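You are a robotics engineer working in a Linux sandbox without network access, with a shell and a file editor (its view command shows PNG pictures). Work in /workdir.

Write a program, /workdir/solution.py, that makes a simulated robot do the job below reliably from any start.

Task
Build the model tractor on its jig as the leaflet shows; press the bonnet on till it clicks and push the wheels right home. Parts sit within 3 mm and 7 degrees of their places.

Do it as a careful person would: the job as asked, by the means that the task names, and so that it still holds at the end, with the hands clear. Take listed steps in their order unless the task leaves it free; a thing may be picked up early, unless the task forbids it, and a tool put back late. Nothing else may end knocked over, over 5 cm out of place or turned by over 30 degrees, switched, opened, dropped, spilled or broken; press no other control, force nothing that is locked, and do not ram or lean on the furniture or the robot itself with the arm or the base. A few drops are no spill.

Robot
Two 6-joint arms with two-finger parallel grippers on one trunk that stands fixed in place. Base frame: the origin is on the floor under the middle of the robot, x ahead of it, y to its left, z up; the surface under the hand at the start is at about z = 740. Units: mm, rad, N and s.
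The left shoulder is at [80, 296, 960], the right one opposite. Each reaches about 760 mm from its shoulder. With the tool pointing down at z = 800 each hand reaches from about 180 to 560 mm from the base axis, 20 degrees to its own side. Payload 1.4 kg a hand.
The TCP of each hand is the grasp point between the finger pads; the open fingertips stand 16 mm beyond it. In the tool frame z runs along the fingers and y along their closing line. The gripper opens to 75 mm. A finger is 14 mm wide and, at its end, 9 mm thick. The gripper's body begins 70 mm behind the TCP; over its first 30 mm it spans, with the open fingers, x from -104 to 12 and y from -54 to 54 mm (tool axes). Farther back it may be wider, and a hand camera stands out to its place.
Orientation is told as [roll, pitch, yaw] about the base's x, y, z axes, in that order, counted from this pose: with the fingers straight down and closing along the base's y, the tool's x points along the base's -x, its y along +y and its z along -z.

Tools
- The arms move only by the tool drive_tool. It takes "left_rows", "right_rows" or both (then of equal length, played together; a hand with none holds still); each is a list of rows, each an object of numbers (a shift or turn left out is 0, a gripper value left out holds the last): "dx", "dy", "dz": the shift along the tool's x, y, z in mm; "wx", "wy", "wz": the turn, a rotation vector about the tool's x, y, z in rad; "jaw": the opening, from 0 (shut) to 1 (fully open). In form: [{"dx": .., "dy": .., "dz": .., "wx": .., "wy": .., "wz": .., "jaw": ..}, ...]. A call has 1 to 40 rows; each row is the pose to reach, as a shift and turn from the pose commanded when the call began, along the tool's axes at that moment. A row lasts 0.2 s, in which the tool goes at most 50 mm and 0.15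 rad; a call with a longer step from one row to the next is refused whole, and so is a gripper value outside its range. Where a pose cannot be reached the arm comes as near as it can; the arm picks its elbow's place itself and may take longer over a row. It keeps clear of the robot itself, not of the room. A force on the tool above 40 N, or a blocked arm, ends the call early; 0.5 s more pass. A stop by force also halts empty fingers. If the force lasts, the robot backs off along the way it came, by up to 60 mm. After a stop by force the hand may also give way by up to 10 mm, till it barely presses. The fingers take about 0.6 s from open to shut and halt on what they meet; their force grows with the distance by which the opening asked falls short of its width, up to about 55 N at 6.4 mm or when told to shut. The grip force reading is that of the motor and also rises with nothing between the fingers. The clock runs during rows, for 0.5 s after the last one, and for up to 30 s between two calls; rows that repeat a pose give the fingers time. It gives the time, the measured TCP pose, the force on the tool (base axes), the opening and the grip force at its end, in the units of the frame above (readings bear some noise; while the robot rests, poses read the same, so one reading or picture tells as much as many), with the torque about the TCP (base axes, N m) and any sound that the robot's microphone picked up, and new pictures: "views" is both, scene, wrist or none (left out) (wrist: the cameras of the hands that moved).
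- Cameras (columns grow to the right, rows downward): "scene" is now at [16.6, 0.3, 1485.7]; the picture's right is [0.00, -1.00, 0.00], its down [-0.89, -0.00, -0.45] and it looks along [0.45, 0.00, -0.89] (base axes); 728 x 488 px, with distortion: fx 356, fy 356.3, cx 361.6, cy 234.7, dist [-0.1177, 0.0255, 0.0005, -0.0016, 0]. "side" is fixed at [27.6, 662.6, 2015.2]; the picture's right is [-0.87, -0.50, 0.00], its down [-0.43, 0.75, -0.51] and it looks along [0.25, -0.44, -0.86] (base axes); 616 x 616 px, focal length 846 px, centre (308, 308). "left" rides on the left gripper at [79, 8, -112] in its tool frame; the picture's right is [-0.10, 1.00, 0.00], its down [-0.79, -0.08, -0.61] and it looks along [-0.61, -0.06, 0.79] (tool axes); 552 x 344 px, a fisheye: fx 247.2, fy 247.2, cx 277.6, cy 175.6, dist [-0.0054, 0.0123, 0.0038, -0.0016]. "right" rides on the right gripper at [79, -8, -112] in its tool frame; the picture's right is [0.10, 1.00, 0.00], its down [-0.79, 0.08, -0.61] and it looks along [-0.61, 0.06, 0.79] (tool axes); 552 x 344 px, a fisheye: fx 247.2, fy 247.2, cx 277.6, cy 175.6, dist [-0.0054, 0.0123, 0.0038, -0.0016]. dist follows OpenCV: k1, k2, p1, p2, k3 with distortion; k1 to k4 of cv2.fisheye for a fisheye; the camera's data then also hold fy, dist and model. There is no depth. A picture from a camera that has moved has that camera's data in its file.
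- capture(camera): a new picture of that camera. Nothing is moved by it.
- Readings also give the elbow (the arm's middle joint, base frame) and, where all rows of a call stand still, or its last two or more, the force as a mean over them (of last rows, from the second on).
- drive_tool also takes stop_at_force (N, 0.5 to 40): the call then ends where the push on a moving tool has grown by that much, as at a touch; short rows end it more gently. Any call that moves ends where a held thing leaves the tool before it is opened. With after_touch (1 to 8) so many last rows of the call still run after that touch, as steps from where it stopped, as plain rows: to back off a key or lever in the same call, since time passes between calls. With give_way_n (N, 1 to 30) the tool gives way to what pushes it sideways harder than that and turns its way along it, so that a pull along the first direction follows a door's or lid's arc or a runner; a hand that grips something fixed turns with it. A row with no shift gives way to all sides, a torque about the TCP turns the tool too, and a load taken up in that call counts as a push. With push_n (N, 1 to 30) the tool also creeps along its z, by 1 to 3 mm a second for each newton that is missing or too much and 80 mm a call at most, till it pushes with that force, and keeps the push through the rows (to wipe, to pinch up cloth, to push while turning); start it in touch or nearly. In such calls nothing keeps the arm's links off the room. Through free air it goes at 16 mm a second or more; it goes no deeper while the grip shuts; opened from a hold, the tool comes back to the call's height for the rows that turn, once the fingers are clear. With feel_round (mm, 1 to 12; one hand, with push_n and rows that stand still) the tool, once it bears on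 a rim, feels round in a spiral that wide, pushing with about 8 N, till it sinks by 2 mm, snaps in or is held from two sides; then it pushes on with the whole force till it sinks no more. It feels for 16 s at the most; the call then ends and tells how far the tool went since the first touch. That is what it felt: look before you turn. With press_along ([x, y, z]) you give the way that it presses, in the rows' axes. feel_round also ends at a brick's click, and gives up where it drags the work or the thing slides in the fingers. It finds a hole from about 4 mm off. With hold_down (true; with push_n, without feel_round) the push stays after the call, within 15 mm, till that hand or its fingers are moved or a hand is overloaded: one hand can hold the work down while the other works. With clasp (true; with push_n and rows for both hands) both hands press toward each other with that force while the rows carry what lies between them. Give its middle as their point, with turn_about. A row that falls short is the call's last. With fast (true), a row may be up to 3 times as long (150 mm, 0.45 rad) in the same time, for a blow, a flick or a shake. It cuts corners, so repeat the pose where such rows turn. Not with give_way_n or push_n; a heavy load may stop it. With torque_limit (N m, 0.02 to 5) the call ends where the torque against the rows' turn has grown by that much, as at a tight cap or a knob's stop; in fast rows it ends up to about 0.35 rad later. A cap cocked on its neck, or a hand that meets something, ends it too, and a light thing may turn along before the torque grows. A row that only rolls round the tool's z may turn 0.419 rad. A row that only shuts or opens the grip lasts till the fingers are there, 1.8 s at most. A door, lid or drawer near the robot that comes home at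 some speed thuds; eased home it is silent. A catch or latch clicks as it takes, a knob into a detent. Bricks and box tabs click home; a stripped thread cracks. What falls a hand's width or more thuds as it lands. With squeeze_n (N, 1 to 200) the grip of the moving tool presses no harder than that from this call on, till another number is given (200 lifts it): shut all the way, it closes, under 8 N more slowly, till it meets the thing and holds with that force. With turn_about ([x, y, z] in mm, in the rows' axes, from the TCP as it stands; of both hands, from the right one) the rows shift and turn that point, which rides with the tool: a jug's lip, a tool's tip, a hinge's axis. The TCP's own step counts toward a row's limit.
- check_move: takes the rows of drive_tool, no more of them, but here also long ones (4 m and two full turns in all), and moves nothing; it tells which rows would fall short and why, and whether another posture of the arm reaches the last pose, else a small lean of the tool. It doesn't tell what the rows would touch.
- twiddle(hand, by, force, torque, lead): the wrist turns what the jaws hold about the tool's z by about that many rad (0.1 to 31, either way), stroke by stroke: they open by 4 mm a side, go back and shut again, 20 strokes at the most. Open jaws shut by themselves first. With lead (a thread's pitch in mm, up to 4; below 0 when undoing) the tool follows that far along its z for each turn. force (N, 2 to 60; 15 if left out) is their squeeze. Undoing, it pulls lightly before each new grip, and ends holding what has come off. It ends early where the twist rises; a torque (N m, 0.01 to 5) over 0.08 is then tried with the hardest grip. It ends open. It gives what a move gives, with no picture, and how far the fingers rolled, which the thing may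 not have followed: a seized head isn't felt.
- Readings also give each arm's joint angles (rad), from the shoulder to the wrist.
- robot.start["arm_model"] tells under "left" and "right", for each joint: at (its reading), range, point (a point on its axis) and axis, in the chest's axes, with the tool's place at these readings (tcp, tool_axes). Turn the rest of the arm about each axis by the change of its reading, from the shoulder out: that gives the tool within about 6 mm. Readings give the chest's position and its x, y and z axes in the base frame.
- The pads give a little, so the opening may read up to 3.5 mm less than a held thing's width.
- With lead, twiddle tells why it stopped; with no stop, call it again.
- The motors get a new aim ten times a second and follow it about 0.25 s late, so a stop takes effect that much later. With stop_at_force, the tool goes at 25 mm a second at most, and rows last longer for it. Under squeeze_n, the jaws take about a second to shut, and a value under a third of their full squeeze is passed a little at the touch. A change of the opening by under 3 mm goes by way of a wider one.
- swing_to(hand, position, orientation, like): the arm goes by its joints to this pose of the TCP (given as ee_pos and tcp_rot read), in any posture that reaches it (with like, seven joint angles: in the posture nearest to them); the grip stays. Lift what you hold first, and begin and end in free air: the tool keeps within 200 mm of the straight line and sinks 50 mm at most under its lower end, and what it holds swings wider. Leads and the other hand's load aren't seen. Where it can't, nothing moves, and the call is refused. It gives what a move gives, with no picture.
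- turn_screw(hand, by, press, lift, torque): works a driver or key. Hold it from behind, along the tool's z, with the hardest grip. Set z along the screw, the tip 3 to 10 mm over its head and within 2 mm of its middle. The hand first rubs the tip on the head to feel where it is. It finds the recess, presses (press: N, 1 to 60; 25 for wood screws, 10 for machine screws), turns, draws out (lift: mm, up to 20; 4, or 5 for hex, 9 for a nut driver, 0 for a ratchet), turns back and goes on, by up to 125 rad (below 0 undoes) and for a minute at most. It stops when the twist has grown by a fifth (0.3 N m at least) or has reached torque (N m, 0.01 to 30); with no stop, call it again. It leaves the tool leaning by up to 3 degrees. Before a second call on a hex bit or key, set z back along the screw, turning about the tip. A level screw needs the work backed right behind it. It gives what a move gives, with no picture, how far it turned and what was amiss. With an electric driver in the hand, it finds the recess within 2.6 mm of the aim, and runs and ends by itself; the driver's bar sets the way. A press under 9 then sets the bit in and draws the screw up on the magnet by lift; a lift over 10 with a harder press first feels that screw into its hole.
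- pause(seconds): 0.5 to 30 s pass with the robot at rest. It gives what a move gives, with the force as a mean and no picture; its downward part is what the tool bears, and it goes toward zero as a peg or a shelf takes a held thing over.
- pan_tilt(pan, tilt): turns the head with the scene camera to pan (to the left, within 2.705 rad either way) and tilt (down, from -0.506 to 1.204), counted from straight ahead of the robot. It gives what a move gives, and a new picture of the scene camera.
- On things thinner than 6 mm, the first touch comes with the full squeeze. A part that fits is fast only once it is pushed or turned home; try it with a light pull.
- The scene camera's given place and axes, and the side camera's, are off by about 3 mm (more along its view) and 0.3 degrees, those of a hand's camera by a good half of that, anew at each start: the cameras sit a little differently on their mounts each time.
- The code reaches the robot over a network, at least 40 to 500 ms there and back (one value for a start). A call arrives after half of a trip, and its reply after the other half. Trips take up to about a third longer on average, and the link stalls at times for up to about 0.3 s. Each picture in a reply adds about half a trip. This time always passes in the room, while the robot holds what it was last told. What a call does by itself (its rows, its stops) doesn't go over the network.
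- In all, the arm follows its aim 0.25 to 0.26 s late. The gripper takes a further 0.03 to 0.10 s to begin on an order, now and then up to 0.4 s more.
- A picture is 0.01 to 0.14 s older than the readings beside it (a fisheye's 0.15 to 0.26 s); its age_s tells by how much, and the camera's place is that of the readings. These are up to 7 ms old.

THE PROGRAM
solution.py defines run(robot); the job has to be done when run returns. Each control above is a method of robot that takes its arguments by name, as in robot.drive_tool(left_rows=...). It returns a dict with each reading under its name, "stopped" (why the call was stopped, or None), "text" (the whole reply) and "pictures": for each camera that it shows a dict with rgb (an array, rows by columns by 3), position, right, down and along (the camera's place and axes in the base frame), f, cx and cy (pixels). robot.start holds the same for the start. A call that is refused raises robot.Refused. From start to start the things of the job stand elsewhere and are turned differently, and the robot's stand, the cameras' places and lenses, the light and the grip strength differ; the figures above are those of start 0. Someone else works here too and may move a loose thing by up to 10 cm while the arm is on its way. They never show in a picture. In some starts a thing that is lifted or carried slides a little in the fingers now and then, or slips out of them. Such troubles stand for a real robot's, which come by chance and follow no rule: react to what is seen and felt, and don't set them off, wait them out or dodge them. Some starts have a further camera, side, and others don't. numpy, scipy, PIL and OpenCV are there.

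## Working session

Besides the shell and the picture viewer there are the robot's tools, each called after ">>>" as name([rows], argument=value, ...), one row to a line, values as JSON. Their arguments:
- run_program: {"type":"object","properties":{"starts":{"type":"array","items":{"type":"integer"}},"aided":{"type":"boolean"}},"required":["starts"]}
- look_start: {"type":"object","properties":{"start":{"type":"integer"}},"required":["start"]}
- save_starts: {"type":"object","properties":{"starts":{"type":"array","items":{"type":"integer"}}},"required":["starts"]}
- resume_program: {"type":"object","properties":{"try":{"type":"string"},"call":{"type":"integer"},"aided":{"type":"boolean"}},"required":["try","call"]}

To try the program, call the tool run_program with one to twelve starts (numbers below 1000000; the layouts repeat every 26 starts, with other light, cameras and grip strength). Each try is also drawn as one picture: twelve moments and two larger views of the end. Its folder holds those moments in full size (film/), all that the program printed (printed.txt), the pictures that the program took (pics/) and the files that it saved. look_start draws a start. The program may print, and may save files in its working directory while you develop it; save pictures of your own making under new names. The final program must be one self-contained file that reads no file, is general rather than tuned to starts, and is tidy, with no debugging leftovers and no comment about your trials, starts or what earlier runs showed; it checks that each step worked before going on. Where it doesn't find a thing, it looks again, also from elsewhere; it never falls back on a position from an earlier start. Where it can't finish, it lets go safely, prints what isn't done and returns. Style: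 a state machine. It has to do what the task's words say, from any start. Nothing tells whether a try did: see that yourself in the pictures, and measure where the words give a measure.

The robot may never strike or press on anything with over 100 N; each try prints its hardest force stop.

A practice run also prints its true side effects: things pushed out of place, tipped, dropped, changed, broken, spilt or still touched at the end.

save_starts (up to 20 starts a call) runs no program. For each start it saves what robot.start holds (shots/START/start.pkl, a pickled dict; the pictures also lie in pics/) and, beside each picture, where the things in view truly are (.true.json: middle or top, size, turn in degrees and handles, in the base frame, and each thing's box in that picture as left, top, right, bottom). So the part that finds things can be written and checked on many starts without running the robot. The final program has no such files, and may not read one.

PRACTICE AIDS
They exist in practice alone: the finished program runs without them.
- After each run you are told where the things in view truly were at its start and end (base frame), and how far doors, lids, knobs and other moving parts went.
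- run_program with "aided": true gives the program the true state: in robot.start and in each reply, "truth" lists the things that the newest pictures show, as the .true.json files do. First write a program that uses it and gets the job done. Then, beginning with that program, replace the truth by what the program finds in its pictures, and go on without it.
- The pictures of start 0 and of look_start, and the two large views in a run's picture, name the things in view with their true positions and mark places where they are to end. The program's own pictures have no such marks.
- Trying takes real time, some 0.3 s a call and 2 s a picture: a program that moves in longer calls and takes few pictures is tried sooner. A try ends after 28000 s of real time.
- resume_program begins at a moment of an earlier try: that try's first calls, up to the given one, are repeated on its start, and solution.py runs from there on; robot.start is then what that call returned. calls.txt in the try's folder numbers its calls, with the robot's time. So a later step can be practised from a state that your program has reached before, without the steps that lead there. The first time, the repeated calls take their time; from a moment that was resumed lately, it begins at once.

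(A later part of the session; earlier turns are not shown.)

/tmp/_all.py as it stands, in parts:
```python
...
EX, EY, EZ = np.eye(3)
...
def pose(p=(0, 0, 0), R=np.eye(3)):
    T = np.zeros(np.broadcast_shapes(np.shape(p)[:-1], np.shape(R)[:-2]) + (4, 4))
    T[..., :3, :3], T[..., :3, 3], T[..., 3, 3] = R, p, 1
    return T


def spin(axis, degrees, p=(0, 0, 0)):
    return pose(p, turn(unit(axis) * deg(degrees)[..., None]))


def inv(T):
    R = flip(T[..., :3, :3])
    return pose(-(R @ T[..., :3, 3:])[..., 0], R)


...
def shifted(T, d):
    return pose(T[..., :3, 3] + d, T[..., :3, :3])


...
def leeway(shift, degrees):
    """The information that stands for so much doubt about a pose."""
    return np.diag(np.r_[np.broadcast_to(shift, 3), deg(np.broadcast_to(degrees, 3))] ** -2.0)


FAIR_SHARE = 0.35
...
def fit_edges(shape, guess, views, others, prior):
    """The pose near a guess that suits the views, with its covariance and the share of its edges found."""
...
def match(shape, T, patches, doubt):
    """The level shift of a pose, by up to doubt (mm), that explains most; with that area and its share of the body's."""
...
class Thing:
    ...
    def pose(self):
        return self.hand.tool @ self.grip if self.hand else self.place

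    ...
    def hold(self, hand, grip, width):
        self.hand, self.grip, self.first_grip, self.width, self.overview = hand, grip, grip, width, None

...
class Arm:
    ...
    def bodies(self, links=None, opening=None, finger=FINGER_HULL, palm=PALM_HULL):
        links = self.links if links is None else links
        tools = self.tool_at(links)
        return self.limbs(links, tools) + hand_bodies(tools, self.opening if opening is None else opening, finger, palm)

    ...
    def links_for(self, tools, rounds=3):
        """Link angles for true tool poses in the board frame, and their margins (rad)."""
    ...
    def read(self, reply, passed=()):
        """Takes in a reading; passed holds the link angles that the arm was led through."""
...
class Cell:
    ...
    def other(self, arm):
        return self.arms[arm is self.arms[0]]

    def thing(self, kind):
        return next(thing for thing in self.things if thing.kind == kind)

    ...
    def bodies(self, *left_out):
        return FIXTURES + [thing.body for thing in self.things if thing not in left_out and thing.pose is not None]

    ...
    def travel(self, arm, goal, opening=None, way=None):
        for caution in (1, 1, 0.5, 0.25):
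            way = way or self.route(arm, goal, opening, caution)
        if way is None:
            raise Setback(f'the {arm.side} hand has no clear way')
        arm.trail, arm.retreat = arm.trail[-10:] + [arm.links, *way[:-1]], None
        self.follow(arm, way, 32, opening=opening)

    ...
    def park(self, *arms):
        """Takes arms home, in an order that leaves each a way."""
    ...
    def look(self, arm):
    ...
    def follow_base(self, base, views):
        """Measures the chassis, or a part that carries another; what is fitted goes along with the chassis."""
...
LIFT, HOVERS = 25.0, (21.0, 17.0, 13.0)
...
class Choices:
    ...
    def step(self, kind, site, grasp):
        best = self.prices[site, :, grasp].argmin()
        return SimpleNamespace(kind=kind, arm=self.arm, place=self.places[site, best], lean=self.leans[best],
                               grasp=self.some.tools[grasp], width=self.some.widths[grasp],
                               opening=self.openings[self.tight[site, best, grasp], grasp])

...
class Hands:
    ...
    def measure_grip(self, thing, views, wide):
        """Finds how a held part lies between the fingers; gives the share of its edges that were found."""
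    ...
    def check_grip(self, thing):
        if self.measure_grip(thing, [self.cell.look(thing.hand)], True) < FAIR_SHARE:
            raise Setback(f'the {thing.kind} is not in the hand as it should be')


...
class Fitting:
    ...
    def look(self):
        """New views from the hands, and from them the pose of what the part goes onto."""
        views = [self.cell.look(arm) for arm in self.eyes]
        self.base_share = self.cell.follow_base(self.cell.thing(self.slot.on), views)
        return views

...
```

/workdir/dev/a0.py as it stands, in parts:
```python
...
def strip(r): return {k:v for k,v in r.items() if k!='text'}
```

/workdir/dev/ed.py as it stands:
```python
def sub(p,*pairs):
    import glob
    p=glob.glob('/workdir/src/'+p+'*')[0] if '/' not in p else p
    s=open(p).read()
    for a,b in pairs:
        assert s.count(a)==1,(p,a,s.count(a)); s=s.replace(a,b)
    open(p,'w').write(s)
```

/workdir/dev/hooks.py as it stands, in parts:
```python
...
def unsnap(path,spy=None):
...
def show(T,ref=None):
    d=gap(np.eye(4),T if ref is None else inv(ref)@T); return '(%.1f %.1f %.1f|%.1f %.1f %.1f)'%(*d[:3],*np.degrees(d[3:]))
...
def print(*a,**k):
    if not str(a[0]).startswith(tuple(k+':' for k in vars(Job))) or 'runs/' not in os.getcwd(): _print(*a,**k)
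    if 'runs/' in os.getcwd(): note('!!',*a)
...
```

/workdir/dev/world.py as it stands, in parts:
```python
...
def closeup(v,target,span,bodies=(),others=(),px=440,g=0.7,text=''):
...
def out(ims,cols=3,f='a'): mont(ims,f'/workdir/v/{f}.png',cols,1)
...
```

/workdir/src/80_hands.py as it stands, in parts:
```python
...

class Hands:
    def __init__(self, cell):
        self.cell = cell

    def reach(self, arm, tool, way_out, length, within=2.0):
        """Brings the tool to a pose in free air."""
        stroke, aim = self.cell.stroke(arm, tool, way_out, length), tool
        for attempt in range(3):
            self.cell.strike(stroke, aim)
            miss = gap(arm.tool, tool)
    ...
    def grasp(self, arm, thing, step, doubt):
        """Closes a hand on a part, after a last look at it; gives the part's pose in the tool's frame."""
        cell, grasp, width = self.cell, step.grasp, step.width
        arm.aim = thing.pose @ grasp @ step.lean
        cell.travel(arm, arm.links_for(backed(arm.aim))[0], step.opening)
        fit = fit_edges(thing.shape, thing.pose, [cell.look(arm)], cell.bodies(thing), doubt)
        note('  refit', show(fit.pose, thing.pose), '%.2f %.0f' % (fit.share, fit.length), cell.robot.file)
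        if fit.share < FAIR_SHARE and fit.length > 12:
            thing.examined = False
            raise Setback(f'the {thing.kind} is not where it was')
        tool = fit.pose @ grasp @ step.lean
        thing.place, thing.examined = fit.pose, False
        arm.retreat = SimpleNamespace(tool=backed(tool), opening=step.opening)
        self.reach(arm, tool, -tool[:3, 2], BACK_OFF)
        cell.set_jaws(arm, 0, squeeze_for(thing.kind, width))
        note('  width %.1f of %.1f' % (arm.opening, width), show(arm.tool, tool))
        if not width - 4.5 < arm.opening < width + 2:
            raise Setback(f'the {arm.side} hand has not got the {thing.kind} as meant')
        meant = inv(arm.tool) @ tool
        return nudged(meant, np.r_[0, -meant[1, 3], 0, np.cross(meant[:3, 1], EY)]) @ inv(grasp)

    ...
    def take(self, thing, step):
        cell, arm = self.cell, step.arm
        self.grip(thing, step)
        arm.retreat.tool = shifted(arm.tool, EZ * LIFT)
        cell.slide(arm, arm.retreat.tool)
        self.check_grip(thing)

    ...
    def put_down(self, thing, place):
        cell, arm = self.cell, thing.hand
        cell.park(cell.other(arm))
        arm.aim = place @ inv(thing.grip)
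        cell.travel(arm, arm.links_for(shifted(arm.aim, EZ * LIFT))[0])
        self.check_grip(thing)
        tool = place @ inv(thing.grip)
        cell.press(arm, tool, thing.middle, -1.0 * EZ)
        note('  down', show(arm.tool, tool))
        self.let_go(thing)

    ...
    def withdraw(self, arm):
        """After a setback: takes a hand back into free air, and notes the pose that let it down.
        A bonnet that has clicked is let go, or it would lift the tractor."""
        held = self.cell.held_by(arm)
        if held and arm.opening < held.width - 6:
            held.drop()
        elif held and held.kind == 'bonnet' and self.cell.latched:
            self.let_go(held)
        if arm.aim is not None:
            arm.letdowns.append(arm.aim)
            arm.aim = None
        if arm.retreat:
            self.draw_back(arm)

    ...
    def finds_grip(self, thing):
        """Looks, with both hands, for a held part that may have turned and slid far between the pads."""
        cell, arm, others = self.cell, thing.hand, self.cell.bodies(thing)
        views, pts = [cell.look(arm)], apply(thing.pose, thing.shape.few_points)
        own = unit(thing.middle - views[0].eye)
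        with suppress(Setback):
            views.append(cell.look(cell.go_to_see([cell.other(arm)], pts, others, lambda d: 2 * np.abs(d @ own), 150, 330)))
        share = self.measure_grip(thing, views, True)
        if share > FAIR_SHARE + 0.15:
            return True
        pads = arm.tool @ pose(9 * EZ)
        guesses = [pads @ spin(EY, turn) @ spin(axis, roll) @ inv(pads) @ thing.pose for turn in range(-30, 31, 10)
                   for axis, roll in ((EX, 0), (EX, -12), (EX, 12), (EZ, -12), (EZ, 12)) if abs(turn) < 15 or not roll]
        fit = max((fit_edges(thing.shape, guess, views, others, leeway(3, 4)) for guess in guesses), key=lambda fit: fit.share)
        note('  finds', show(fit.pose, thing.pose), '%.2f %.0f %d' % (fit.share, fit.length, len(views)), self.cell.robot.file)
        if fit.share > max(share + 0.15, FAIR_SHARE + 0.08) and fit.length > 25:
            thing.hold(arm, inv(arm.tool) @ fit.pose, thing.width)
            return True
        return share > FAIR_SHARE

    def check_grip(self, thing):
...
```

View /workdir/runs/036_start133/film.png

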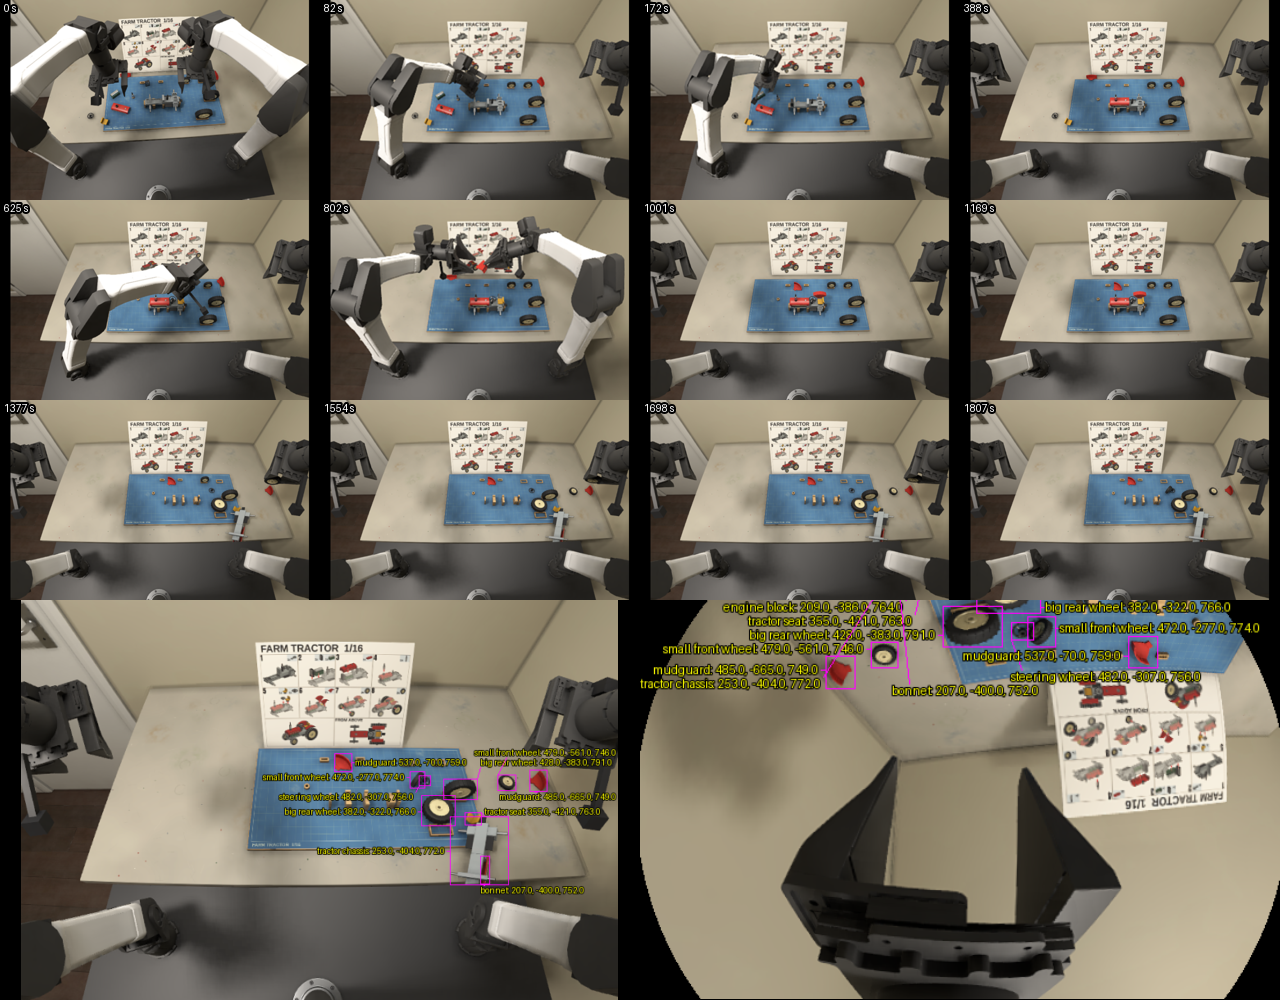

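```bash
cd /workdir; awk '/choose mudguard, left/{f=1} f{print; n++} n>95{exit}' runs/036_start133/log.txt | grep -v "board \[" | cut -c1-200
```

```text
[490] choose mudguard, left
[497] examine mudguard, left
  identify mudguard mudguard q0.89 e0.48 (236.9 209.1 -3.3|-93.2 -0.0 153.5)
  plan 8.3 take/left hand_over/left hand_over/right insert/left
[503] take mudguard, left
  refit (0.0 0.2 -0.5|-0.2 0.7 0.3) 0.64 101 pics/551_left.png
  reach [ 0.5  0.  -2.3] [0.2 0.  0. ]
  reach [0.3 0.7 1.5] [-0.1 -0.2  0. ]
  width 63.4 of 63.8 (0.4 -0.8 1.2|0.1 -0.1 0.1)
  grip (0.5 0.2 0.1|-0.1 3.0 -0.0) [31.3 33.  30.3 31.3] 97 pics/559_left.png
!! take: the mudguard is not in the hand as it should be
[514] recover mudguard, left
  grip (0.4 -0.0 -10.5|0.0 0.6 -0.1) [36.2 36.5 40.3 36.2] 177 pics/565_right.png
  finds (-8.8 -0.0 2.7|2.6 14.4 -0.7) 0.64 123 2 pics/565_right.png
  plan 7.4 hand_over/left hand_over/right insert/left
[527] hand_over mudguard, left
  grip (-0.4 0.0 -0.6|-0.0 1.0 -0.1) [55.6 50.7 15.3 55.6] 88 pics/576_left.png
  refit (-0.2 3.5 4.6|-0.2 -1.2 -0.1) 0.49 81 pics/579_right.png
  reach [-0.8 -0.8  0.6] [ 0.1 -0.6 -0. ]
  width 0.2 of 3.6 (-1.1 -1.6 2.4|0.1 0.2 0.4)
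   >> 537 heard: thud, thud
  grip (0.0 0.1 0.1|-0.1 0.0 0.0) [3.  3.5 3.9 3. ] 88 pics/586_right.png
!! hand_over: the mudguard is not in the hand as it should be
[540] recover mudguard, left
  grip (0.6 0.8 -0.3|-2.2 0.1 -0.1) [5.  2.  2.3 5. ] 194 pics/590_left.png
  finds (1.0 1.0 -0.1|-2.3 0.2 -1.7) 0.07 196 2 pics/590_left.png
[549] put_down mudguard, left
  grip (-0.0 -0.1 -0.0|0.1 -0.0 -0.0) [2.8 3.7 3.7 2.8] 88 pics/598_right.png
!! put_down: the mudguard is not in the hand as it should be
[552] recover mudguard, left
  grip (-0.1 -1.5 0.0|0.8 -0.0 0.0) [4.  3.4 3.4 4. ] 165 pics/602_left.png
  finds (-1.4 -3.6 -3.0|-26.9 -1.1 0.6) 0.10 138 2 pics/602_left.png
[561] put_down mudguard, left
  grip (-0.1 0.2 0.1|-0.1 -0.0 0.0) [3.  3.7 3.2 3. ] 88 pics/610_right.png
!! put_down: the mudguard is not in the hand as it should be
[564] recover mudguard, left
  grip (-0.1 -1.5 -1.0|-0.9 0.0 -0.0) [7.4 6.7 4.2 7.4] 166 pics/614_left.png
  finds (-3.3 -2.3 -0.3|-0.9 12.1 -0.1) 0.09 185 2 pics/614_left.png
[573] put_down mudguard, left
  grip (-0.0 0.0 0.0|-0.0 0.0 0.0) [1.9 3.3 3.1 1.9] 88 pics/622_right.png
!! put_down: the mudguard is not in the hand as it should be
[576] recover mudguard, left
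  grip (0.0 -0.9 -0.6|1.6 0.0 0.0) [7.6 8.3 7.6 7.6] 144 pics/626_left.png
  finds (-2.7 -11.9 1.5|-19.3 -4.7 -1.7) 0.17 149 2 pics/626_left.png
[585] put_down mudguard, left
  grip (-0.1 0.8 0.3|-0.0 0.0 0.0) [6.4 6.5 6.3 6.4] 88 pics/634_right.png
!! put_down: the mudguard is not in the hand as it should be
[588] recover mudguard, left
  grip (-0.2 1.0 -2.1|-0.2 -0.0 0.0) [8.  5.5 3.8 8. ] 193 pics/638_left.png
  finds (-2.8 0.0 -2.6|-11.6 15.2 6.3) 0.14 237 2 pics/638_left.png
[597] put_down mudguard, left
  grip (-0.1 0.4 0.2|-0.1 -0.0 0.0) [5.8 5.6 5.2 5.8] 89 pics/646_right.png
!! put_down: the mudguard is not in the hand as it should be
[600] recover mudguard, left
  grip (-0.9 2.1 -2.0|-0.7 -0.1 0.1) [8.1 6.2 8.3 8.1] 168 pics/650_left.png
  finds (-4.1 -0.8 -0.1|-7.1 -5.1 1.1) 0.15 168 2 pics/650_left.png
[609] put_down mudguard, left
  grip (0.1 2.5 1.2|-1.0 -0.0 0.0) [9.1 8.9 8.3 9.1] 90 pics/658_right.png
!! put_down: the mudguard is not in the hand as it should be
[612] recover mudguard, left
  grip (0.1 0.9 3.1|-2.2 0.0 -0.0) [7.8 9.  9.2 7.8] 166 pics/662_left.png
  finds (-2.5 -2.0 0.2|4.6 12.3 0.2) 0.13 203 2 pics/662_left.png
[621] put_down mudguard, left
  grip (-0.1 0.2 0.0|0.1 -0.0 0.0) [8.5 9.2 8.5 8.5] 88 pics/672_right.png
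!! put_down: the mudguard is not in the hand as it should be
[626] recover mudguard, left
  grip (-0.2 -0.0 -0.7|-0.6 -0.0 0.0) [5.9 5.1 4.9 5.9] 198 pics/676_left.png
  finds (-2.0 0.4 -0.2|-1.7 -5.0 11.1) 0.09 192 2 pics/676_left.png
[637] put_down mudguard, left
  grip (-0.1 -0.2 -0.2|0.0 -0.0 0.0) [4.5 4.2 4.7 4.5] 88 pics/686_right.png
!! put_down: the mudguard is not in the hand as it should be
[640] recover mudguard, left
  grip (-0.1 0.7 -0.3|-0.2 -0.0 0.0) [5.  4.7 4.7 5. ] 145 pics/690_left.png
  finds (0.4 -0.4 0.3|-10.7 0.8 11.8) 0.06 171 2 pics/690_left.png
[649] put_down mudguard, left
  grip (0.0 0.0 0.0|-0.0 0.0 -0.0) [2.  3.4 3.4 2. ] 88 pics/698_right.png
!! put_down: the mudguard is not in the hand as it should be
[652] give_up mudguard, left
  grip (0.1 0.3 0.1|-0.1 0.0 -0.0) [3.5 4.2 4.4 3.5] 88 pics/701_right.png
!! SKIP mudguard, left
[655] choose front wheel, right
  plan 0.1 take/right insert/right
  plan 0.1 take/right insert/right
  plan 0.1 take/right insert/right
```

```bash
cd /workdir; awk '/SKIP mudguard, left/{f=1} f{print; n++} n>40{exit}' runs/036_start133/log.txt | grep -v "board \[" | cut -c1-200; cat runs/03[2-6]*/log.txt | grep "  width" | awk '{print $4, $2}' | sort -n | awk '{a[$1]=a[$1]" "$2} END{for(k in a) print k": "a[k]}' | sort -n | awk '{n=NF-1; printf "%s n=%d min %s %s %s max %s\n",$1,n,$2,$3,$4,$NF}'
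```

```text
!! SKIP mudguard, left
[655] choose front wheel, right
  plan 0.1 take/right insert/right
  plan 0.1 take/right insert/right
  plan 0.1 take/right insert/right
[658] take front wheel, right
  refit (0.1 -0.2 -0.1|-0.1 -0.1 -0.0) 0.71 102 pics/707_right.png
  reach [-0.3  1.4 -2.8] [ 0.1  0.8 -0.1]
  reach [-1.2 -0.4  1.9] [-0.1 -0.1  0.1]
  reach [-0.4  0.4 -0.1] [ 0.3  0.1 -0.1]
  width 46.8 of 47.0 (-0.2 -0.4 0.0|0.3 0.0 -0.1)
  grip (0.3 -0.0 -0.4|0.0 0.2 -0.0) [63.8 62.8 61.6 63.8] 183 pics/717_right.png
  plan 0.0 insert/right
[671] insert front wheel, right
  grip (0.3 -0.0 -0.5|-0.0 -0.4 0.1) [68.5 68.  68.2 68.3] 250 pics/723_left.png
[677] enter front wheel, right
  hover [21.8 -1.1 -2.0|-0.2 0.7 -0.0] 0.65 0.63 bias [ 0.4 -0.8 -1.8] [-0.2  0.2 -0.1] (-0.3 0.5 0.0|0.1 -0.0 0.0) 2
  peck [ 0. -0.  0.] -1.0 [ 0.  -0.7  0.3] [15.4 -0.6 0.3|-0.1 -0.4 -0.0] 0.61 0.60 pics/731_left.png
  wiggle -7.7 [ 0.   0.  -0.4] 0.65 0.60 (-0.3 0.3 0.1|0.0 -0.0 0.0)
[689] push_home front wheel, right
  pressed 3 [0.0 0.3 0.1|0.2 -0.1 -0.5] 0.76 0.62 [3.7, 1.6, -2.1] base (0.2 0.3 0.1|-0.0 -0.1 0.5) pics/739_left.png
[693] release front wheel, right
  leaves 3.5 0.0 [-3.8 -3.3 -4.9 -5.4 -3.  -2.3 -2.2 -5.3]
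  leaning 0.16 0.19 (-5.6 -0.6 2.5|0.1 7.4 -0.2)
  seating front wheel, right [-0.2 -0.3 -0.2|-0.1 0.1 0.3] 0.03 103 pics/745_left.png
[698] check front wheel, right
  leaning 0.09 0.14 (16.9 0.4 6.7|-0.0 -18.5 0.1)
  seating front wheel, right [0.2 -0.0 0.2|0.0 0.3 -0.1] 0.01 93 pics/751_left.png
!! check: the front wheel is not in its slot
[704] recover front wheel, right
[704] level front wheel, right
   >> 708 heard: thud
   >> 713 heard: thud, thud, thud, thud
  leaning 0.02 0.04 (10.4 0.0 3.9|-0.0 -10.7 -0.1)
  lean -0.0 True (-0.0 0.0 0.0|-0.0 -0.0 -0.1) False pics/761_left.png
[714] recover front wheel, right
[714] choose front wheel, right
changed rear wheel
holder rear wheel -0.11
3.0: n=42 min 1.3 1.4 1.4 max 3.5
3.6: n=10 min 0.2 2.7 2.8 max 3.2
4.8: n=6 min 4.2 4.5 4.6 max 4.8
11.6: n=31 min 10.0 10.0 10.1 max 10.7
11.7: n=2 min 10.8 10.9  max 10.9
11.9: n=28 min 11.8 12.0 12.0 max 12.8
18.4: n=24 min 17.4 17.5 17.5 max 18.2
20.5: n=63 min 20.6 20.7 20.8 max 21.6
21.8: n=35 min 20.3 20.3 20.4 max 21.0
23.8: n=32 min 22.4 22.5 22.5 max 23.0
25.4: n=2 min 25.4 25.6  max 25.6
26.6: n=2 min 26.5 26.7  max 26.7
27.1: n=33 min 26.7 26.8 26.8 max 27.5
33.8: n=31 min 31.1 31.2 31.2 max 33.1
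36.2: n=49 min 35.3 35.6 35.6 max 36.2
47.0: n=54 min 45.9 46.0 46.1 max 46.9
47.6: n=5 min 46.4 46.6 46.6 max 46.8
63.8: n=75 min 17.2 62.8 62.9 max 63.6
```

```bash
cd /workdir; for s in 137 147 150 146; do echo "== $s"; grep -n '!!\|heard' runs/036_start$s/log.txt | cut -c1-150; done; grep -n -B14 -A12 "has left" runs/036_start147/log.txt | cut -c1-190
```

```text
== 137
84:   >> 175 heard: snap
389:!! enter: the rear wheel does not go in
421:!! the tractor is built
== 147
78:   >> 155 heard: snap
146:!! take: the left hand does not get to its place
182:!! the chassis hangs on the side of its jig
183:!! level: the right hand has no clear way
188:!! the chassis hangs on the side of its jig
219:!! take: the left hand does not get to its place
260:!! the mudguard has left the left hand
261:!! enter: the left hand was stopped in row 8 (left hand): the held thing left the tool; the commanded pose is now the measured one
265:!! check: the mudguard is not in its slot
315:!! examine: the mudguard is not where it seemed to be
484:!! the tractor is built
== 150
39:!! examine: no hand can look there
91:   >> 185 heard: snap
191:!! the chassis hangs on the side of its jig
209:!! the chassis hangs on the side of its jig
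421:!! the tractor is built
== 146
88:   >> 186 heard: snap
137:!! enter: the left hand is at the end of its reach
210:!! the chassis hangs on the side of its jig
211:!! level: the left hand has no clear way
216:!! the chassis hangs on the side of its jig
414:!! the tractor is built
246-  reach [ 0.6 -0.3 -0.2] [-0.1  0.   0.1]
247-  width 63.1 of 63.8 (1.1 0.1 -0.4|0.2 -0.2 -0.1)
248-  grip (-0.9 -0.2 -1.4|-0.2 -0.4 0.1) [72.1 71.7  9.6 72.1] 127 pics/559_left.png
249-  plan 0.3 insert/left
250-[508] insert mudguard, right
251-  grip (1.2 -0.2 -0.3|-0.1 0.1 -0.0) [74.5 74.7 73.7 74.3] 164 pics/567_right.png
252-[516] enter mudguard, right
253-  hover [-1.6 -2.7 15.3|-0.2 -0.7 0.0] 0.45 0.64 bias [-1.1 -2.2 -0.3] [-0.5  0.2  0.2] (0.1 0.2 0.0|0.0 0.0 0.5) 2
254-  peck [-0.  0.  0.] 1.1 [ 0.3 -1.1 -0. ] [0.4 -1.1 11.1|-0.4 -0.9 0.1] 0.40 0.59 pics/575_right.png
255-  leaning 0.38 0.61 (-6.9 0.1 3.2|0.1 10.2 0.3)
256-  wiggle 2.1 [-0.  -0.3  0. ] 0.47 0.61 (-6.9 0.1 3.2|0.1 10.2 0.3)
257-  leaning 0.50 0.62 (-3.3 0.1 1.4|0.1 4.7 0.4)
258-  peck [0.  0.1 0. ] 0.6 [ 1.3  1.9 -0. ] [1.3 1.9 10.6|0.1 -0.6 0.3] 0.40 0.50 pics/583_right.png
259-   >> 534 stopped in row 8 (left hand): the held thing left the tool; the commanded pose is now the measured one
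260:!! the mudguard has left the left hand
261-!! enter: the left hand was stopped in row 8 (left hand): the held thing left the tool; the commanded pose is now the measured one
262-[534] recover mudguard, right
263-[538] check mudguard, right
264-  seating mudguard, right [0.5 -0.2 0.4|-0.5 -0.8 -1.4] 0.11 173 pics/597_right.png
265-!! check: the mudguard is not in its slot
266-[545] recover mudguard, right
267-[545] choose mudguard, right
268-  board [ 0.5 -0.2] 0.06
269-  plan 4.8 take/left hand_over/left insert/right
270-[550] examine mudguard, right
271-  identify mudguard mudguard q0.94 e0.76 (84.9 15.7 40.4|22.9 -177.5 -9.3)
272-  plan 4.7 take/left hand_over/left insert/right
```

```bash
cd /workdir; cat dev/a4.py; cat dev/a2.py; sed -n 217,246p runs/036_start147/log.txt | cut -c1-170
```

```text
exec(open('/workdir/dev/world.py').read())
# held part with overlay at the given snapshots RUN:START:SNAP
ims=[]
for a in sys.argv[2:]:
    r,s,n=a.split(':'); job=unsnap(f'/workdir/runs/{r}_start{s}/snap_{n}*.pkl')[0]; c=job.cell; p=job.part
    for v in c.views[-2:]:
        ims+= [closeup(v,p.middle,float(sys.argv[1]),[p.body],c.bodies(),px=400),closeup(v,p.middle,float(sys.argv[1]),[],c.bodies(),px=400)]
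out(ims,4)
exec(open('/workdir/dev/world.py').read())
# close-ups of the last N views of a snapshot: RUN_startS SNAP N x y z span
job=unsnap(f'/workdir/runs/{sys.argv[1]}/snap_{sys.argv[2]}*.pkl')[0]; c=job.cell
ims=[closeup(v,np.array(sys.argv[4:7],float),float(sys.argv[7]),[],[],px=400,text=str(i)) for i,v in enumerate(c.views[-int(sys.argv[3]):])]
out(ims,4)
  reach [-2.6 -1.2 -7.7] [ 0.4  0.6 -0.1]
  reach [ 2.6 -0.1  4.1] [-0.4 -0.6  0. ]
!! take: the left hand does not get to its place
[451] recover mudguard, right
[454] choose mudguard, right
  board [ 0.7 -0.1] 0.06
changed mudguard
  plan 9.9 take/left hand_over/left insert/right
[457] examine mudguard, right
  identify mudguard mudguard q0.94 e0.74 (176.5 3.5 2.0|-73.1 -66.6 -73.2)
  plan 11.8 take/left hand_over/left hand_over/right insert/left
[465] take mudguard, right
  refit (-0.1 -0.0 -0.0|-0.1 0.1 0.2) 0.60 108 pics/517_left.png
  reach [-0.6 -1.5 -1.5] [-0.1 -0.1 -0. ]
  reach [0.6 0.6 0.6] [ 0.2  0.1 -0.1]
  width 1.4 of 3.0 (1.3 0.4 0.6|-0.1 -0.1 -0.0)
  grip (-1.5 -0.1 0.1|0.3 -1.3 2.2) [72.  71.6 70.7 72. ] 92 pics/525_left.png
  plan 7.8 hand_over/left hand_over/right insert/left
[476] hand_over mudguard, right
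  grip (-0.3 0.4 0.1|0.0 -0.1 0.4) [77.8 76.9 57.1 77.2] 91 pics/529_left.png
  refit (1.8 -1.5 -0.4|-0.1 0.6 0.0) 0.77 81 pics/532_right.png
  reach [-1.4 -0.6  1. ] [ 0.7 -0.4 -0.2]
  width 2.8 of 3.6 (0.1 -0.3 2.0|-0.5 -0.0 -0.4)
  grip (-0.1 0.1 -0.3|-0.2 0.1 -0.1) [75.1 74.4 74.2 75.1] 86 pics/539_right.png
  plan 5.5 hand_over/right insert/left
[489] hand_over mudguard, right
  grip (0.1 -0.0 0.2|0.6 0.0 -0.1) [74.6 75.1 52.6 74.3] 86 pics/546_right.png
  refit (-1.1 0.7 0.1|0.0 0.5 -0.0) 0.79 117 pics/549_left.png
  reach [-1.8 -0.3  2.8] [-0.5 -0.2  0.1]
  reach [ 0.6 -0.3 -0.2] [-0.1  0.   0.1]
```

```bash
cd /workdir; cat > /tmp/t.py <<'E'
exec(open('/workdir/dev/world.py').read())
job=unsnap('/workdir/runs/036_start147/snap_0534_recover.pkl')[0]; c=job.cell; p=job.part; arm=c.arms[0]
grip=p.grip; ims=[]
V=c.views[-10:]
print([id(v.lens) for v in V][:1], show(grip))
for k in (0,2,4,6):
    for v in V[k:k+2]:
        tool=V[k].cam@inv(arm.mount); T=tool@grip
        ims.append(closeup(v,T[:3,3]+(0,0,15),110,[(p.shape,T)],c.bodies(p),px=400,text=str(k)))
out(ims,4)
E
OMP_NUM_THREADS=1 timeout 300 python3 /tmp/t.py
```

```text
[140392182920016] (25.1 0.0 28.0|-0.2 -146.8 -0.5)
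```

View /workdir/v/a.png

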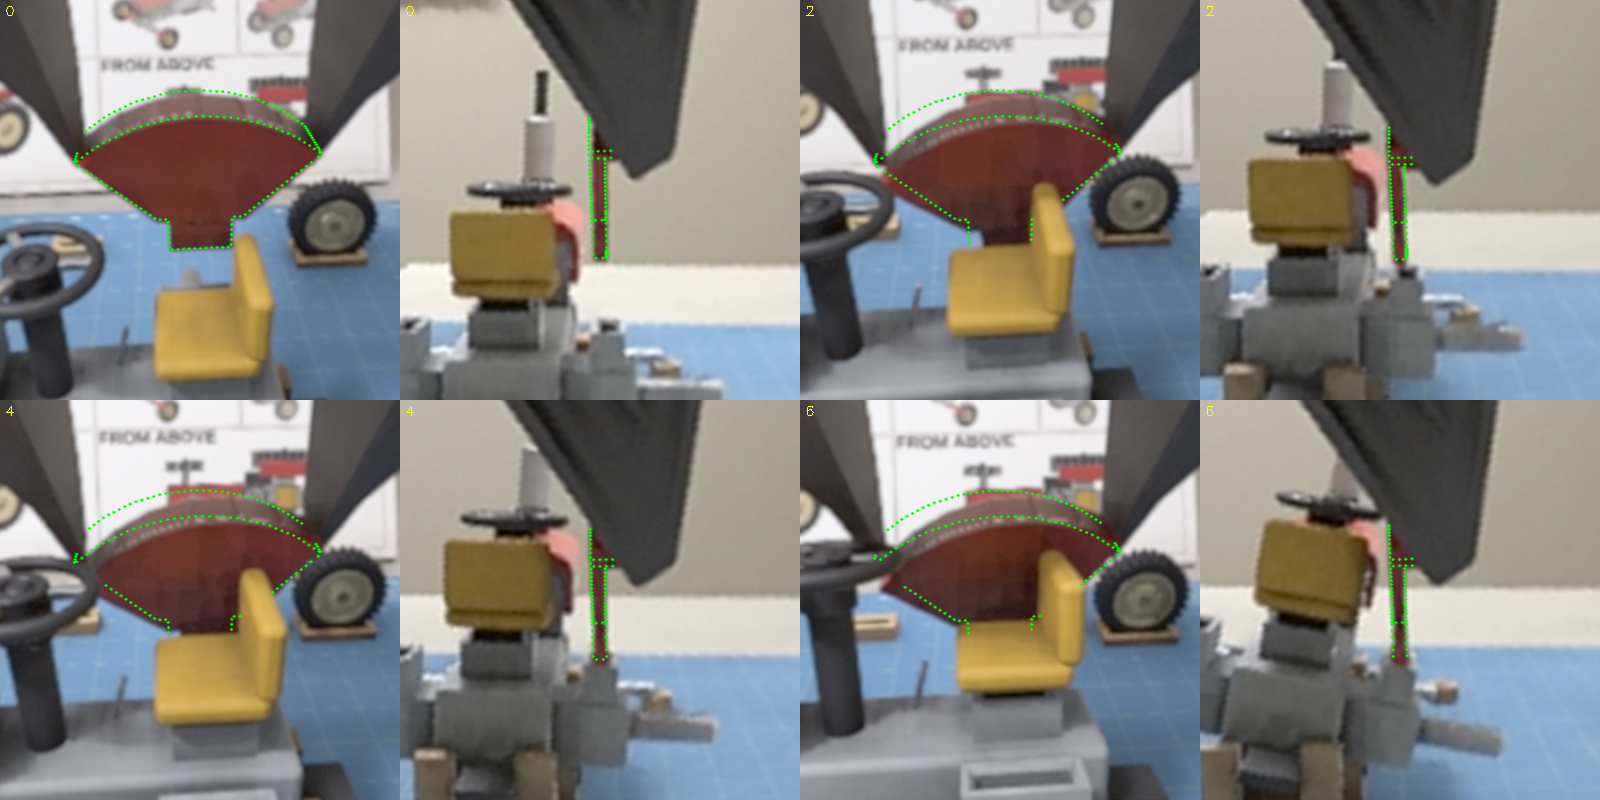

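```bash
cd /workdir; cat > dev/a9.py <<'E'
import glob,re,sys
for d in sorted(glob.glob('runs/'+(sys.argv[1] if len(sys.argv)>1 else '03[2-9]')+'_start*')):
    if not glob.glob(d+'/log.txt'): continue
    L=open(d+'/log.txt').read().split('\n'); out=[]; on=False
    for l in L:
        m=re.match(r'\[(\d+)\] (\w+) (.*)',l)
        if m:
            on='mudguard' in m[3] and m[2]!='level'
            if on and m[2] in('insert','put_down','tick_off'): out.append({'insert':'I','put_down':'D','tick_off':'.\n      '}[m[2]])
            continue
        if not on: continue
        m=re.match(r'  width (\S+) of (\S+)',l)
        if m: out.append(f'<{m[2]}>')
        m=re.match(r'  grip .*\[(.*)\]',l)
        if m: out.append('%d'%max(map(float,m[1].split())))
        m=re.match(r'  (hover|peck|wiggle|pressed).*?\] (\d\.\d\d) \d\.\d\d',l)
        if m: out.append(m[1][0].replace('p','P' if m[1]=='pressed' else 'p')+m[2][2:])
        if l.startswith('!!'): out.append('!')
    s=' '.join(out)
    for part in s.split('.\n'):
        if '<63.8>' in part: print(d[5:].replace('_start',':'),part.strip()[:170])
E
python3 dev/a9.py
```

```text
032:10 <3.0> 74 81 <3.6> 66 71 <63.8> 76 I 75 p74
032:10 <3.0> 67 D 76 <63.8> 82 I 70 p69 w67
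032:18 <3.0> 70 75 <63.8> 51 70 <3.6> 80 71 <63.8> 78 I 76 p77 p77 p75
032:18 <63.8> 71 D 72 <63.8> 80 I 55 p69 w70 p66 p67 w65
032:19 <63.8> 70 67 <18.4> 76 I 75 p75
032:19 <3.0> 67 D 76 ! <63.8> 78 I 64 p61 w58
032:23 <63.8> 77 71 <18.4> 65 I 72 p72
032:23 <63.8> 63 62 <18.4> 77 I 67 p64
032:24 <3.0> 65 80 <63.8> 75 I 73 p74
032:24 <3.0> 9 ! 0 D 62 <63.8> 78 74 <18.4> 74 I 73 p74 p73
032:3 ! <63.8> 61 63 <18.4> 71 I 68 p65
032:3 <63.8> 64 70 <18.4> 70 I 65 p67 w68
032:6 <3.0> 66 74 <63.8> 78 I 70 p65
032:6 <3.0> 71 D 69 <63.8> 79 I 68 p66 w65 p65 w68
033:11 <3.0> 64 67 <63.8> 78 I 79 p75 p75
033:12 <3.0> 77 79 <63.8> 62 I 74 p68
033:12 <3.0> 67 D 77 <63.8> 83 I 71 p70 w68
033:13 <3.0> 55 56 <63.8> 71 I 74 p71
033:13 <63.8> ! <63.8> 54 D 64 <63.8> 80 I 66 p66 w69
033:14 <3.0> 66 78 <63.8> 77 I 80 p79 w76
033:14 <63.8> 73 79 <18.4> 76 I 77 p78
033:25 <3.0> 64 69 <63.8> 81 I 74 p73 w72
033:25 <63.8> 70 D 72 ! ! <63.8> 73 D 73 <63.8> 81 I 70 p71 w72
033:4 <3.0> 66 75 <63.8> 69 I 72 p69 w71
033:4 <3.0> 72 76 <63.8> 78 I 69 p61
033:5 <3.0> 74 71 <63.8> 72 I 75 p70
033:5 <63.8> 75 D 74 <63.8> 79 I 68 p63 w65
033:7 <63.8> 59 76 <18.4> 80 I 69 p65 w67
033:7 <63.8> 63 72 <3.6> 59 71 <63.8> 63 I 57 p66 w62
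033:9 <3.0> 71 79 <63.8> 66 I 75 p74 p75 p75 p74 p74 p76 p75 p74 p74 p75 ! 78 I 75 p72 w74
033:9 <63.8> 72 79 <18.4> 80 I 71 p76 p74
034:104 <3.0> 62 78 <63.8> 61 I 69 h69 p69 w71 P71
034:104 <63.8> 73 D 73 ! <63.8> 79 I 52 h66 p63 P63
034:105 <3.0> 68 78 <63.8> 80 I 75 h76 p75 w73 P70 P73
034:105 <3.0> 73 D 78 <63.8> 80 I 67 h67 p64 w67 p66 p64 w69 P67
034:106 <3.0> 63 D 59 ! <63.8> 73 I 59 h53 30 ! 42 I ! ! <63.8> 67 75 <3.6> 71 60 <63.8> 81 I 60 h66 p64 P61 P58 P58
034:119 <3.0> 58 61 <63.8> 79 I 78 h75 p73 P74 P72
034:119 <3.0> 73 D 76 <63.8> 77 I 68 h66 p67 P67
034:120 <3.0> 73 78 <63.8> 71 I 72 h71 p41 p40 w44 p43 p44 p45 p44 p43 p45 p41 ! 41 I 69 ! 68 I ! 52 I ! 68 67 <3.6> 63 77 <18.4> 78 I ! 76 I ! 76 77 <18.4> 70 I ! 65 I ! 68 ! ! 
034:121 ! <3.0> 58 D 62 <3.0> 66 77 <63.8> 78 I 77 h77 p75 P71
034:121 <63.8> 71 77 <18.4> 76 I 69 h69 p66 w69 P69
034:122 <3.0> 67 79 <63.8> 56 I 71 h66 p70 p71 p68 p71 p69 p69 w68 p72 w69 P66
034:122 <63.8> 63 D 76 <63.8> 80 I 65 h67 p66 w65 p65 P65
034:124 <3.0> 65 77 <63.8> 73 I 76 h74 p72 P70
034:124 <63.8> 74 77 <18.4> 77 I 73 h71 p71 p72 P73
034:125 <3.0> 55 65 <63.8> 76 I 78 h77 p77 w75 P72
034:125 <63.8> 76 76 <18.4> 80 I 75 h75 p76 P73
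034:126 <3.0> 70 73 <63.8> 56 I 73 h66 p66 P65
036:133 <36.2> ! <3.0> 72 79 <63.8> 77 69 <18.4> 80 I 77 h74 p76 P73 P74 P73
036:133 <63.8> 33 ! 40 55 <3.6> 3 ! 5 D 3 ! 4 D 3 ! 7 D 3 ! 8 D 6 ! 8 D 5 ! 8 D 9 ! 9 D 9 ! 5 D 4 ! 5 D 3 ! 4 !
036:137 <36.2> <63.8> 59 70 <18.4> 84 I 74 h78 p74 P75 P74 P76
036:137 <63.8> 72 78 <3.6> 80 71 <63.8> 69 I 68 h68 p65 P64
036:146 <36.2> <3.0> 68 76 <63.8> 80 I 78 h77 p76 P77
036:146 <3.0> 42 D 59 <63.8> 81 I 70 h70 p70 P69
036:147 <36.2> ! <3.0> 72 77 <3.6> 75 75 <63.8> 72 I 74 h45 p40 w47 p40 ! ! ! <3.6> 53 62 <18.4> 74 I 72 h71 p70 p71 p69 P70
036:147 ! <63.8> 76 81 <18.4> 75 I 74 h68 p69 P69 P70 P70
036:150 <36.2> <3.0> 72 78 <63.8> 66 I 69 h64 p58 w60 P60
036:150 <63.8> 58 64 <18.4> 79 I 65 h67 p67 w73 P71 P74
```

```bash
cd /workdir; cat > /tmp/e.py <<'E'
exec(open('dev/ed.py').read())
sub('80_',("""class Hands:
""","""def holds(arm, width):
    \"\"\"Whether the shut fingers' opening suits a part's width; the pads give a little.\"\"\"
    return max(width - 4.5, 0.75) < arm.opening < width + 2


class Hands:
"""),
("        if not width - 4.5 < arm.opening < width + 2:\n","        if not holds(arm, width):\n"),
("        if held and arm.opening < held.width - 6:\n","        if held and arm.opening < max(held.width - 6, 0.75):\n"),
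("""        cell.travel(arm, arm.links_for(shifted(arm.aim, EZ * LIFT))[0])
        self.check_grip(thing)
""","""        cell.travel(arm, arm.links_for(shifted(arm.aim, EZ * LIFT))[0])
        self.measure_grip(thing, [cell.look(arm)], True)
"""),
("""        cell, arm = self.cell, step.arm
        low_side, cheek""","""        cell, arm = self.cell, step.arm
        cell.park(cell.other(arm))
        low_side, cheek"""),
("""        if share > FAIR_SHARE + 0.15:
            return True
        pads = arm.tool @ pose(9 * EZ)
        guesses = [pads @ spin(EY, turn) @ spin(axis, roll) @ inv(pads) @ thing.pose for turn in range(-30, 31, 10)
                   for axis, roll in ((EX, 0), (EX, -12), (EX, 12), (EZ, -12), (EZ, 12)) if abs(turn) < 15 or not roll]
        fit = max((fit_edges(thing.shape, guess, views, others, leeway(3, 4)) for guess in guesses), key=lambda fit: fit.share)
        note('  finds', show(fit.pose, thing.pose), '%.2f %.0f %d' % (fit.share, fit.length, len(views)), self.cell.robot.file)
        if fit.share > max(share + 0.15, FAIR_SHARE + 0.08) and fit.length > 25:
            thing.hold(arm, inv(arm.tool) @ fit.pose, thing.width)
            return True
        return share > FAIR_SHARE
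""","""        return share > 0.6 or self.has_twisted(thing, views, share) or share > FAIR_SHARE

    def has_twisted(self, thing, views, share):
        \"\"\"Tries whether the views suit a held part much better if it has turned between the pads, in any way.\"\"\"
        arm, others = thing.hand, self.cell.bodies(thing)
        pads = arm.tool @ pose(9 * EZ)
        turns = [spin(EY, turn) @ spin(axis, roll) for turn in (-10, 0, 10) for axis in (EX, EZ) for roll in (-10, 10)]
        guesses = pads @ np.array([*turns, *spin(EY, np.arange(-30, 31, 10))]) @ inv(pads) @ thing.pose
        fit = max((fit_edges(thing.shape, guess, views, others, leeway(3, 4)) for guess in guesses), key=lambda fit: fit.share)
        note('  finds', show(fit.pose, thing.pose), '%.2f > %.2f %.0f %d' % (share, fit.share, fit.length, len(views)), self.cell.robot.file)
        better = fit.share > max(share + 0.15, FAIR_SHARE + 0.08) and fit.length > 25
        if better:
            thing.hold(arm, inv(arm.tool) @ fit.pose, thing.width)
        return better
"""),
("""        \"\"\"Looks, with both hands, for a held part that may have turned and slid far between the pads.\"\"\"""","""        \"\"\"Looks with both hands for a held part, and tells whether it is known again how that lies.\"\"\""""))
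E
python3 /tmp/e.py; cat > /tmp/t.py <<'E'
exec(open('/workdir/dev/world.py').read())
import time
fs=sorted(glob.glob('/workdir/runs/03[46]_start*/snap_*_enter.pkl')+glob.glob('/workdir/runs/03[46]_start*/snap_*_push_home.pkl'))
fs=fs[int(sys.argv[1])::2]
_n=[]
def note(*a): _n.append(a)
for f in fs:
    job=unsnap(f)[0]; c=job.cell; c.robot=SimpleNamespace(file=''); p=job.part
    if not p.hand: continue
    views=c.views[-len(job.fitting.eyes):]
    sh=job.hands.measure_grip(p,views,False)
    if sh>0.6: print(p.kind,'|%.2f'%sh); continue
    t0=time.process_time(); r=job.hands.has_twisted(p,views,sh)
    print(p.kind,'|%.2f'%sh,r,f[14:-4].replace('start','').replace('snap_',''),*_n[-1][1:3],'%.1f'%(time.process_time()-t0),flush=True)
E
export OMP_NUM_THREADS=1; (timeout 550 python3 /tmp/t.py 0 > /tmp/o0 2>&1 & timeout 550 python3 /tmp/t.py 1 > /tmp/o1 2>&1; wait); cat /tmp/o0 /tmp/o1 | awk -F'|' '{split($2,b," "); a[$1]=a[$1]" "b[1]} END{for(k in a) print k, a[k]}' | python3 -c "
import sys,numpy as np,re
for l in sys.stdin:
    v=np.array(re.findall(r'\d\.\d\d',l),float); print(l.split('  ')[0][:16],len(v),np.percentile(v,[0,10,50,90]).round(2) if len(v) else l)
"; cat /tmp/o0 /tmp/o1 | grep -c False;  cat /tmp/o0 /tmp/o1 | grep True
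```

```text
radiator 13 [0.62 0.63 0.69 0.72]
front wheel 28 [0.39 0.45 0.59 0.72]
rear wheel 22 [0.53 0.61 0.67 0.72]
seat 14 [0.46 0.51 0.58 0.63]
exhaust 13 [0.53 0.53 0.56 0.63]
mudguard 35 [0.52 0.61 0.69 0.75]
steering wheel 14 [0.41 0.41 0.54 0.63]
bonnet 15 [0.56 0.61 0.67 0.71]
engine 13 [0.52 0.55 0.62 0.66]
54
```

```bash
cd /workdir; tail -3 /tmp/o0 /tmp/o1 | cut -c1-200; grep False /tmp/o0 /tmp/o1 | awk '{for(i=1;i<=NF;i++) if($i==">") print $(i+1)-$(i-1), $NF}' | sort -n | tail -4
cat > /tmp/t.py <<'E'
exec(open('/workdir/dev/world.py').read())
for f,k,ks in (('036_start147/snap_0534_recover',10,(0,2,4,6,8)),('034_start120/snap_0491_recover',26,(0,2,4,6,8,10))):
  for j in ks:
    job=unsnap(f'/workdir/runs/{f}.pkl')[0]; c=job.cell; c.robot=SimpleNamespace(file=''); p=job.part; arm=job.fitting.arm
    V=c.views[-k:][j:j+2]; p.hand=arm; tool=V[0].cam@inv(arm.mount); arm.q=arm.links_for(tool)[0]; arm.slack*=0
    c.follow_base(c.chassis,V); sh=job.hands.measure_grip(p,V,False); print(f[4:12],j,job.hands.has_twisted(p,V,sh))
E
OMP_NUM_THREADS=1 timeout 300 python3 /tmp/t.py | grep -v leaning
```

```text
0.06 0.7
0.1 0.6
0.11 0.6
0.14 0.6
  finds (-0.0 -0.2 -0.1|-0.4 0.7 -0.4) 0.74 > 0.75 159 2 
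  finds (-0.5 -4.4 -1.7|-8.1 0.9 1.4) 0.45 > 0.74 136 2 
  finds (-0.2 -4.0 -2.0|-8.2 0.8 -0.2) 0.40 > 0.72 127 2 
  finds (-0.5 -4.6 -2.5|-8.3 1.1 0.3) 0.47 > 0.72 121 2 
  finds (-0.5 -4.5 -2.0|-8.1 1.1 0.5) 0.39 > 0.70 128 2 
  finds (-0.2 -0.1 -0.1|-0.6 0.3 -1.0) 0.72 > 0.73 165 2 
  finds (0.8 0.0 -0.7|0.7 0.1 1.4) 0.70 > 0.71 154 2 
  finds (-1.2 3.5 -1.7|8.8 3.4 -0.8) 0.46 > 0.70 136 2 
  finds (-0.9 4.2 -2.4|10.3 3.3 1.0) 0.42 > 0.72 139 2 
  finds (-0.9 4.2 -1.3|10.2 3.8 0.9) 0.43 > 0.73 123 2 
  finds (0.2 3.5 -2.4|9.5 -0.2 0.1) 0.45 > 0.71 123 2 
start147 0 False
start147 2 True
start147 4 True
start147 6 True
start147 8 True
start120 0 False
start120 2 False
start120 4 True
start120 6 True
start120 8 True
start120 10 Truetail: option used in invalid context -- 3
```

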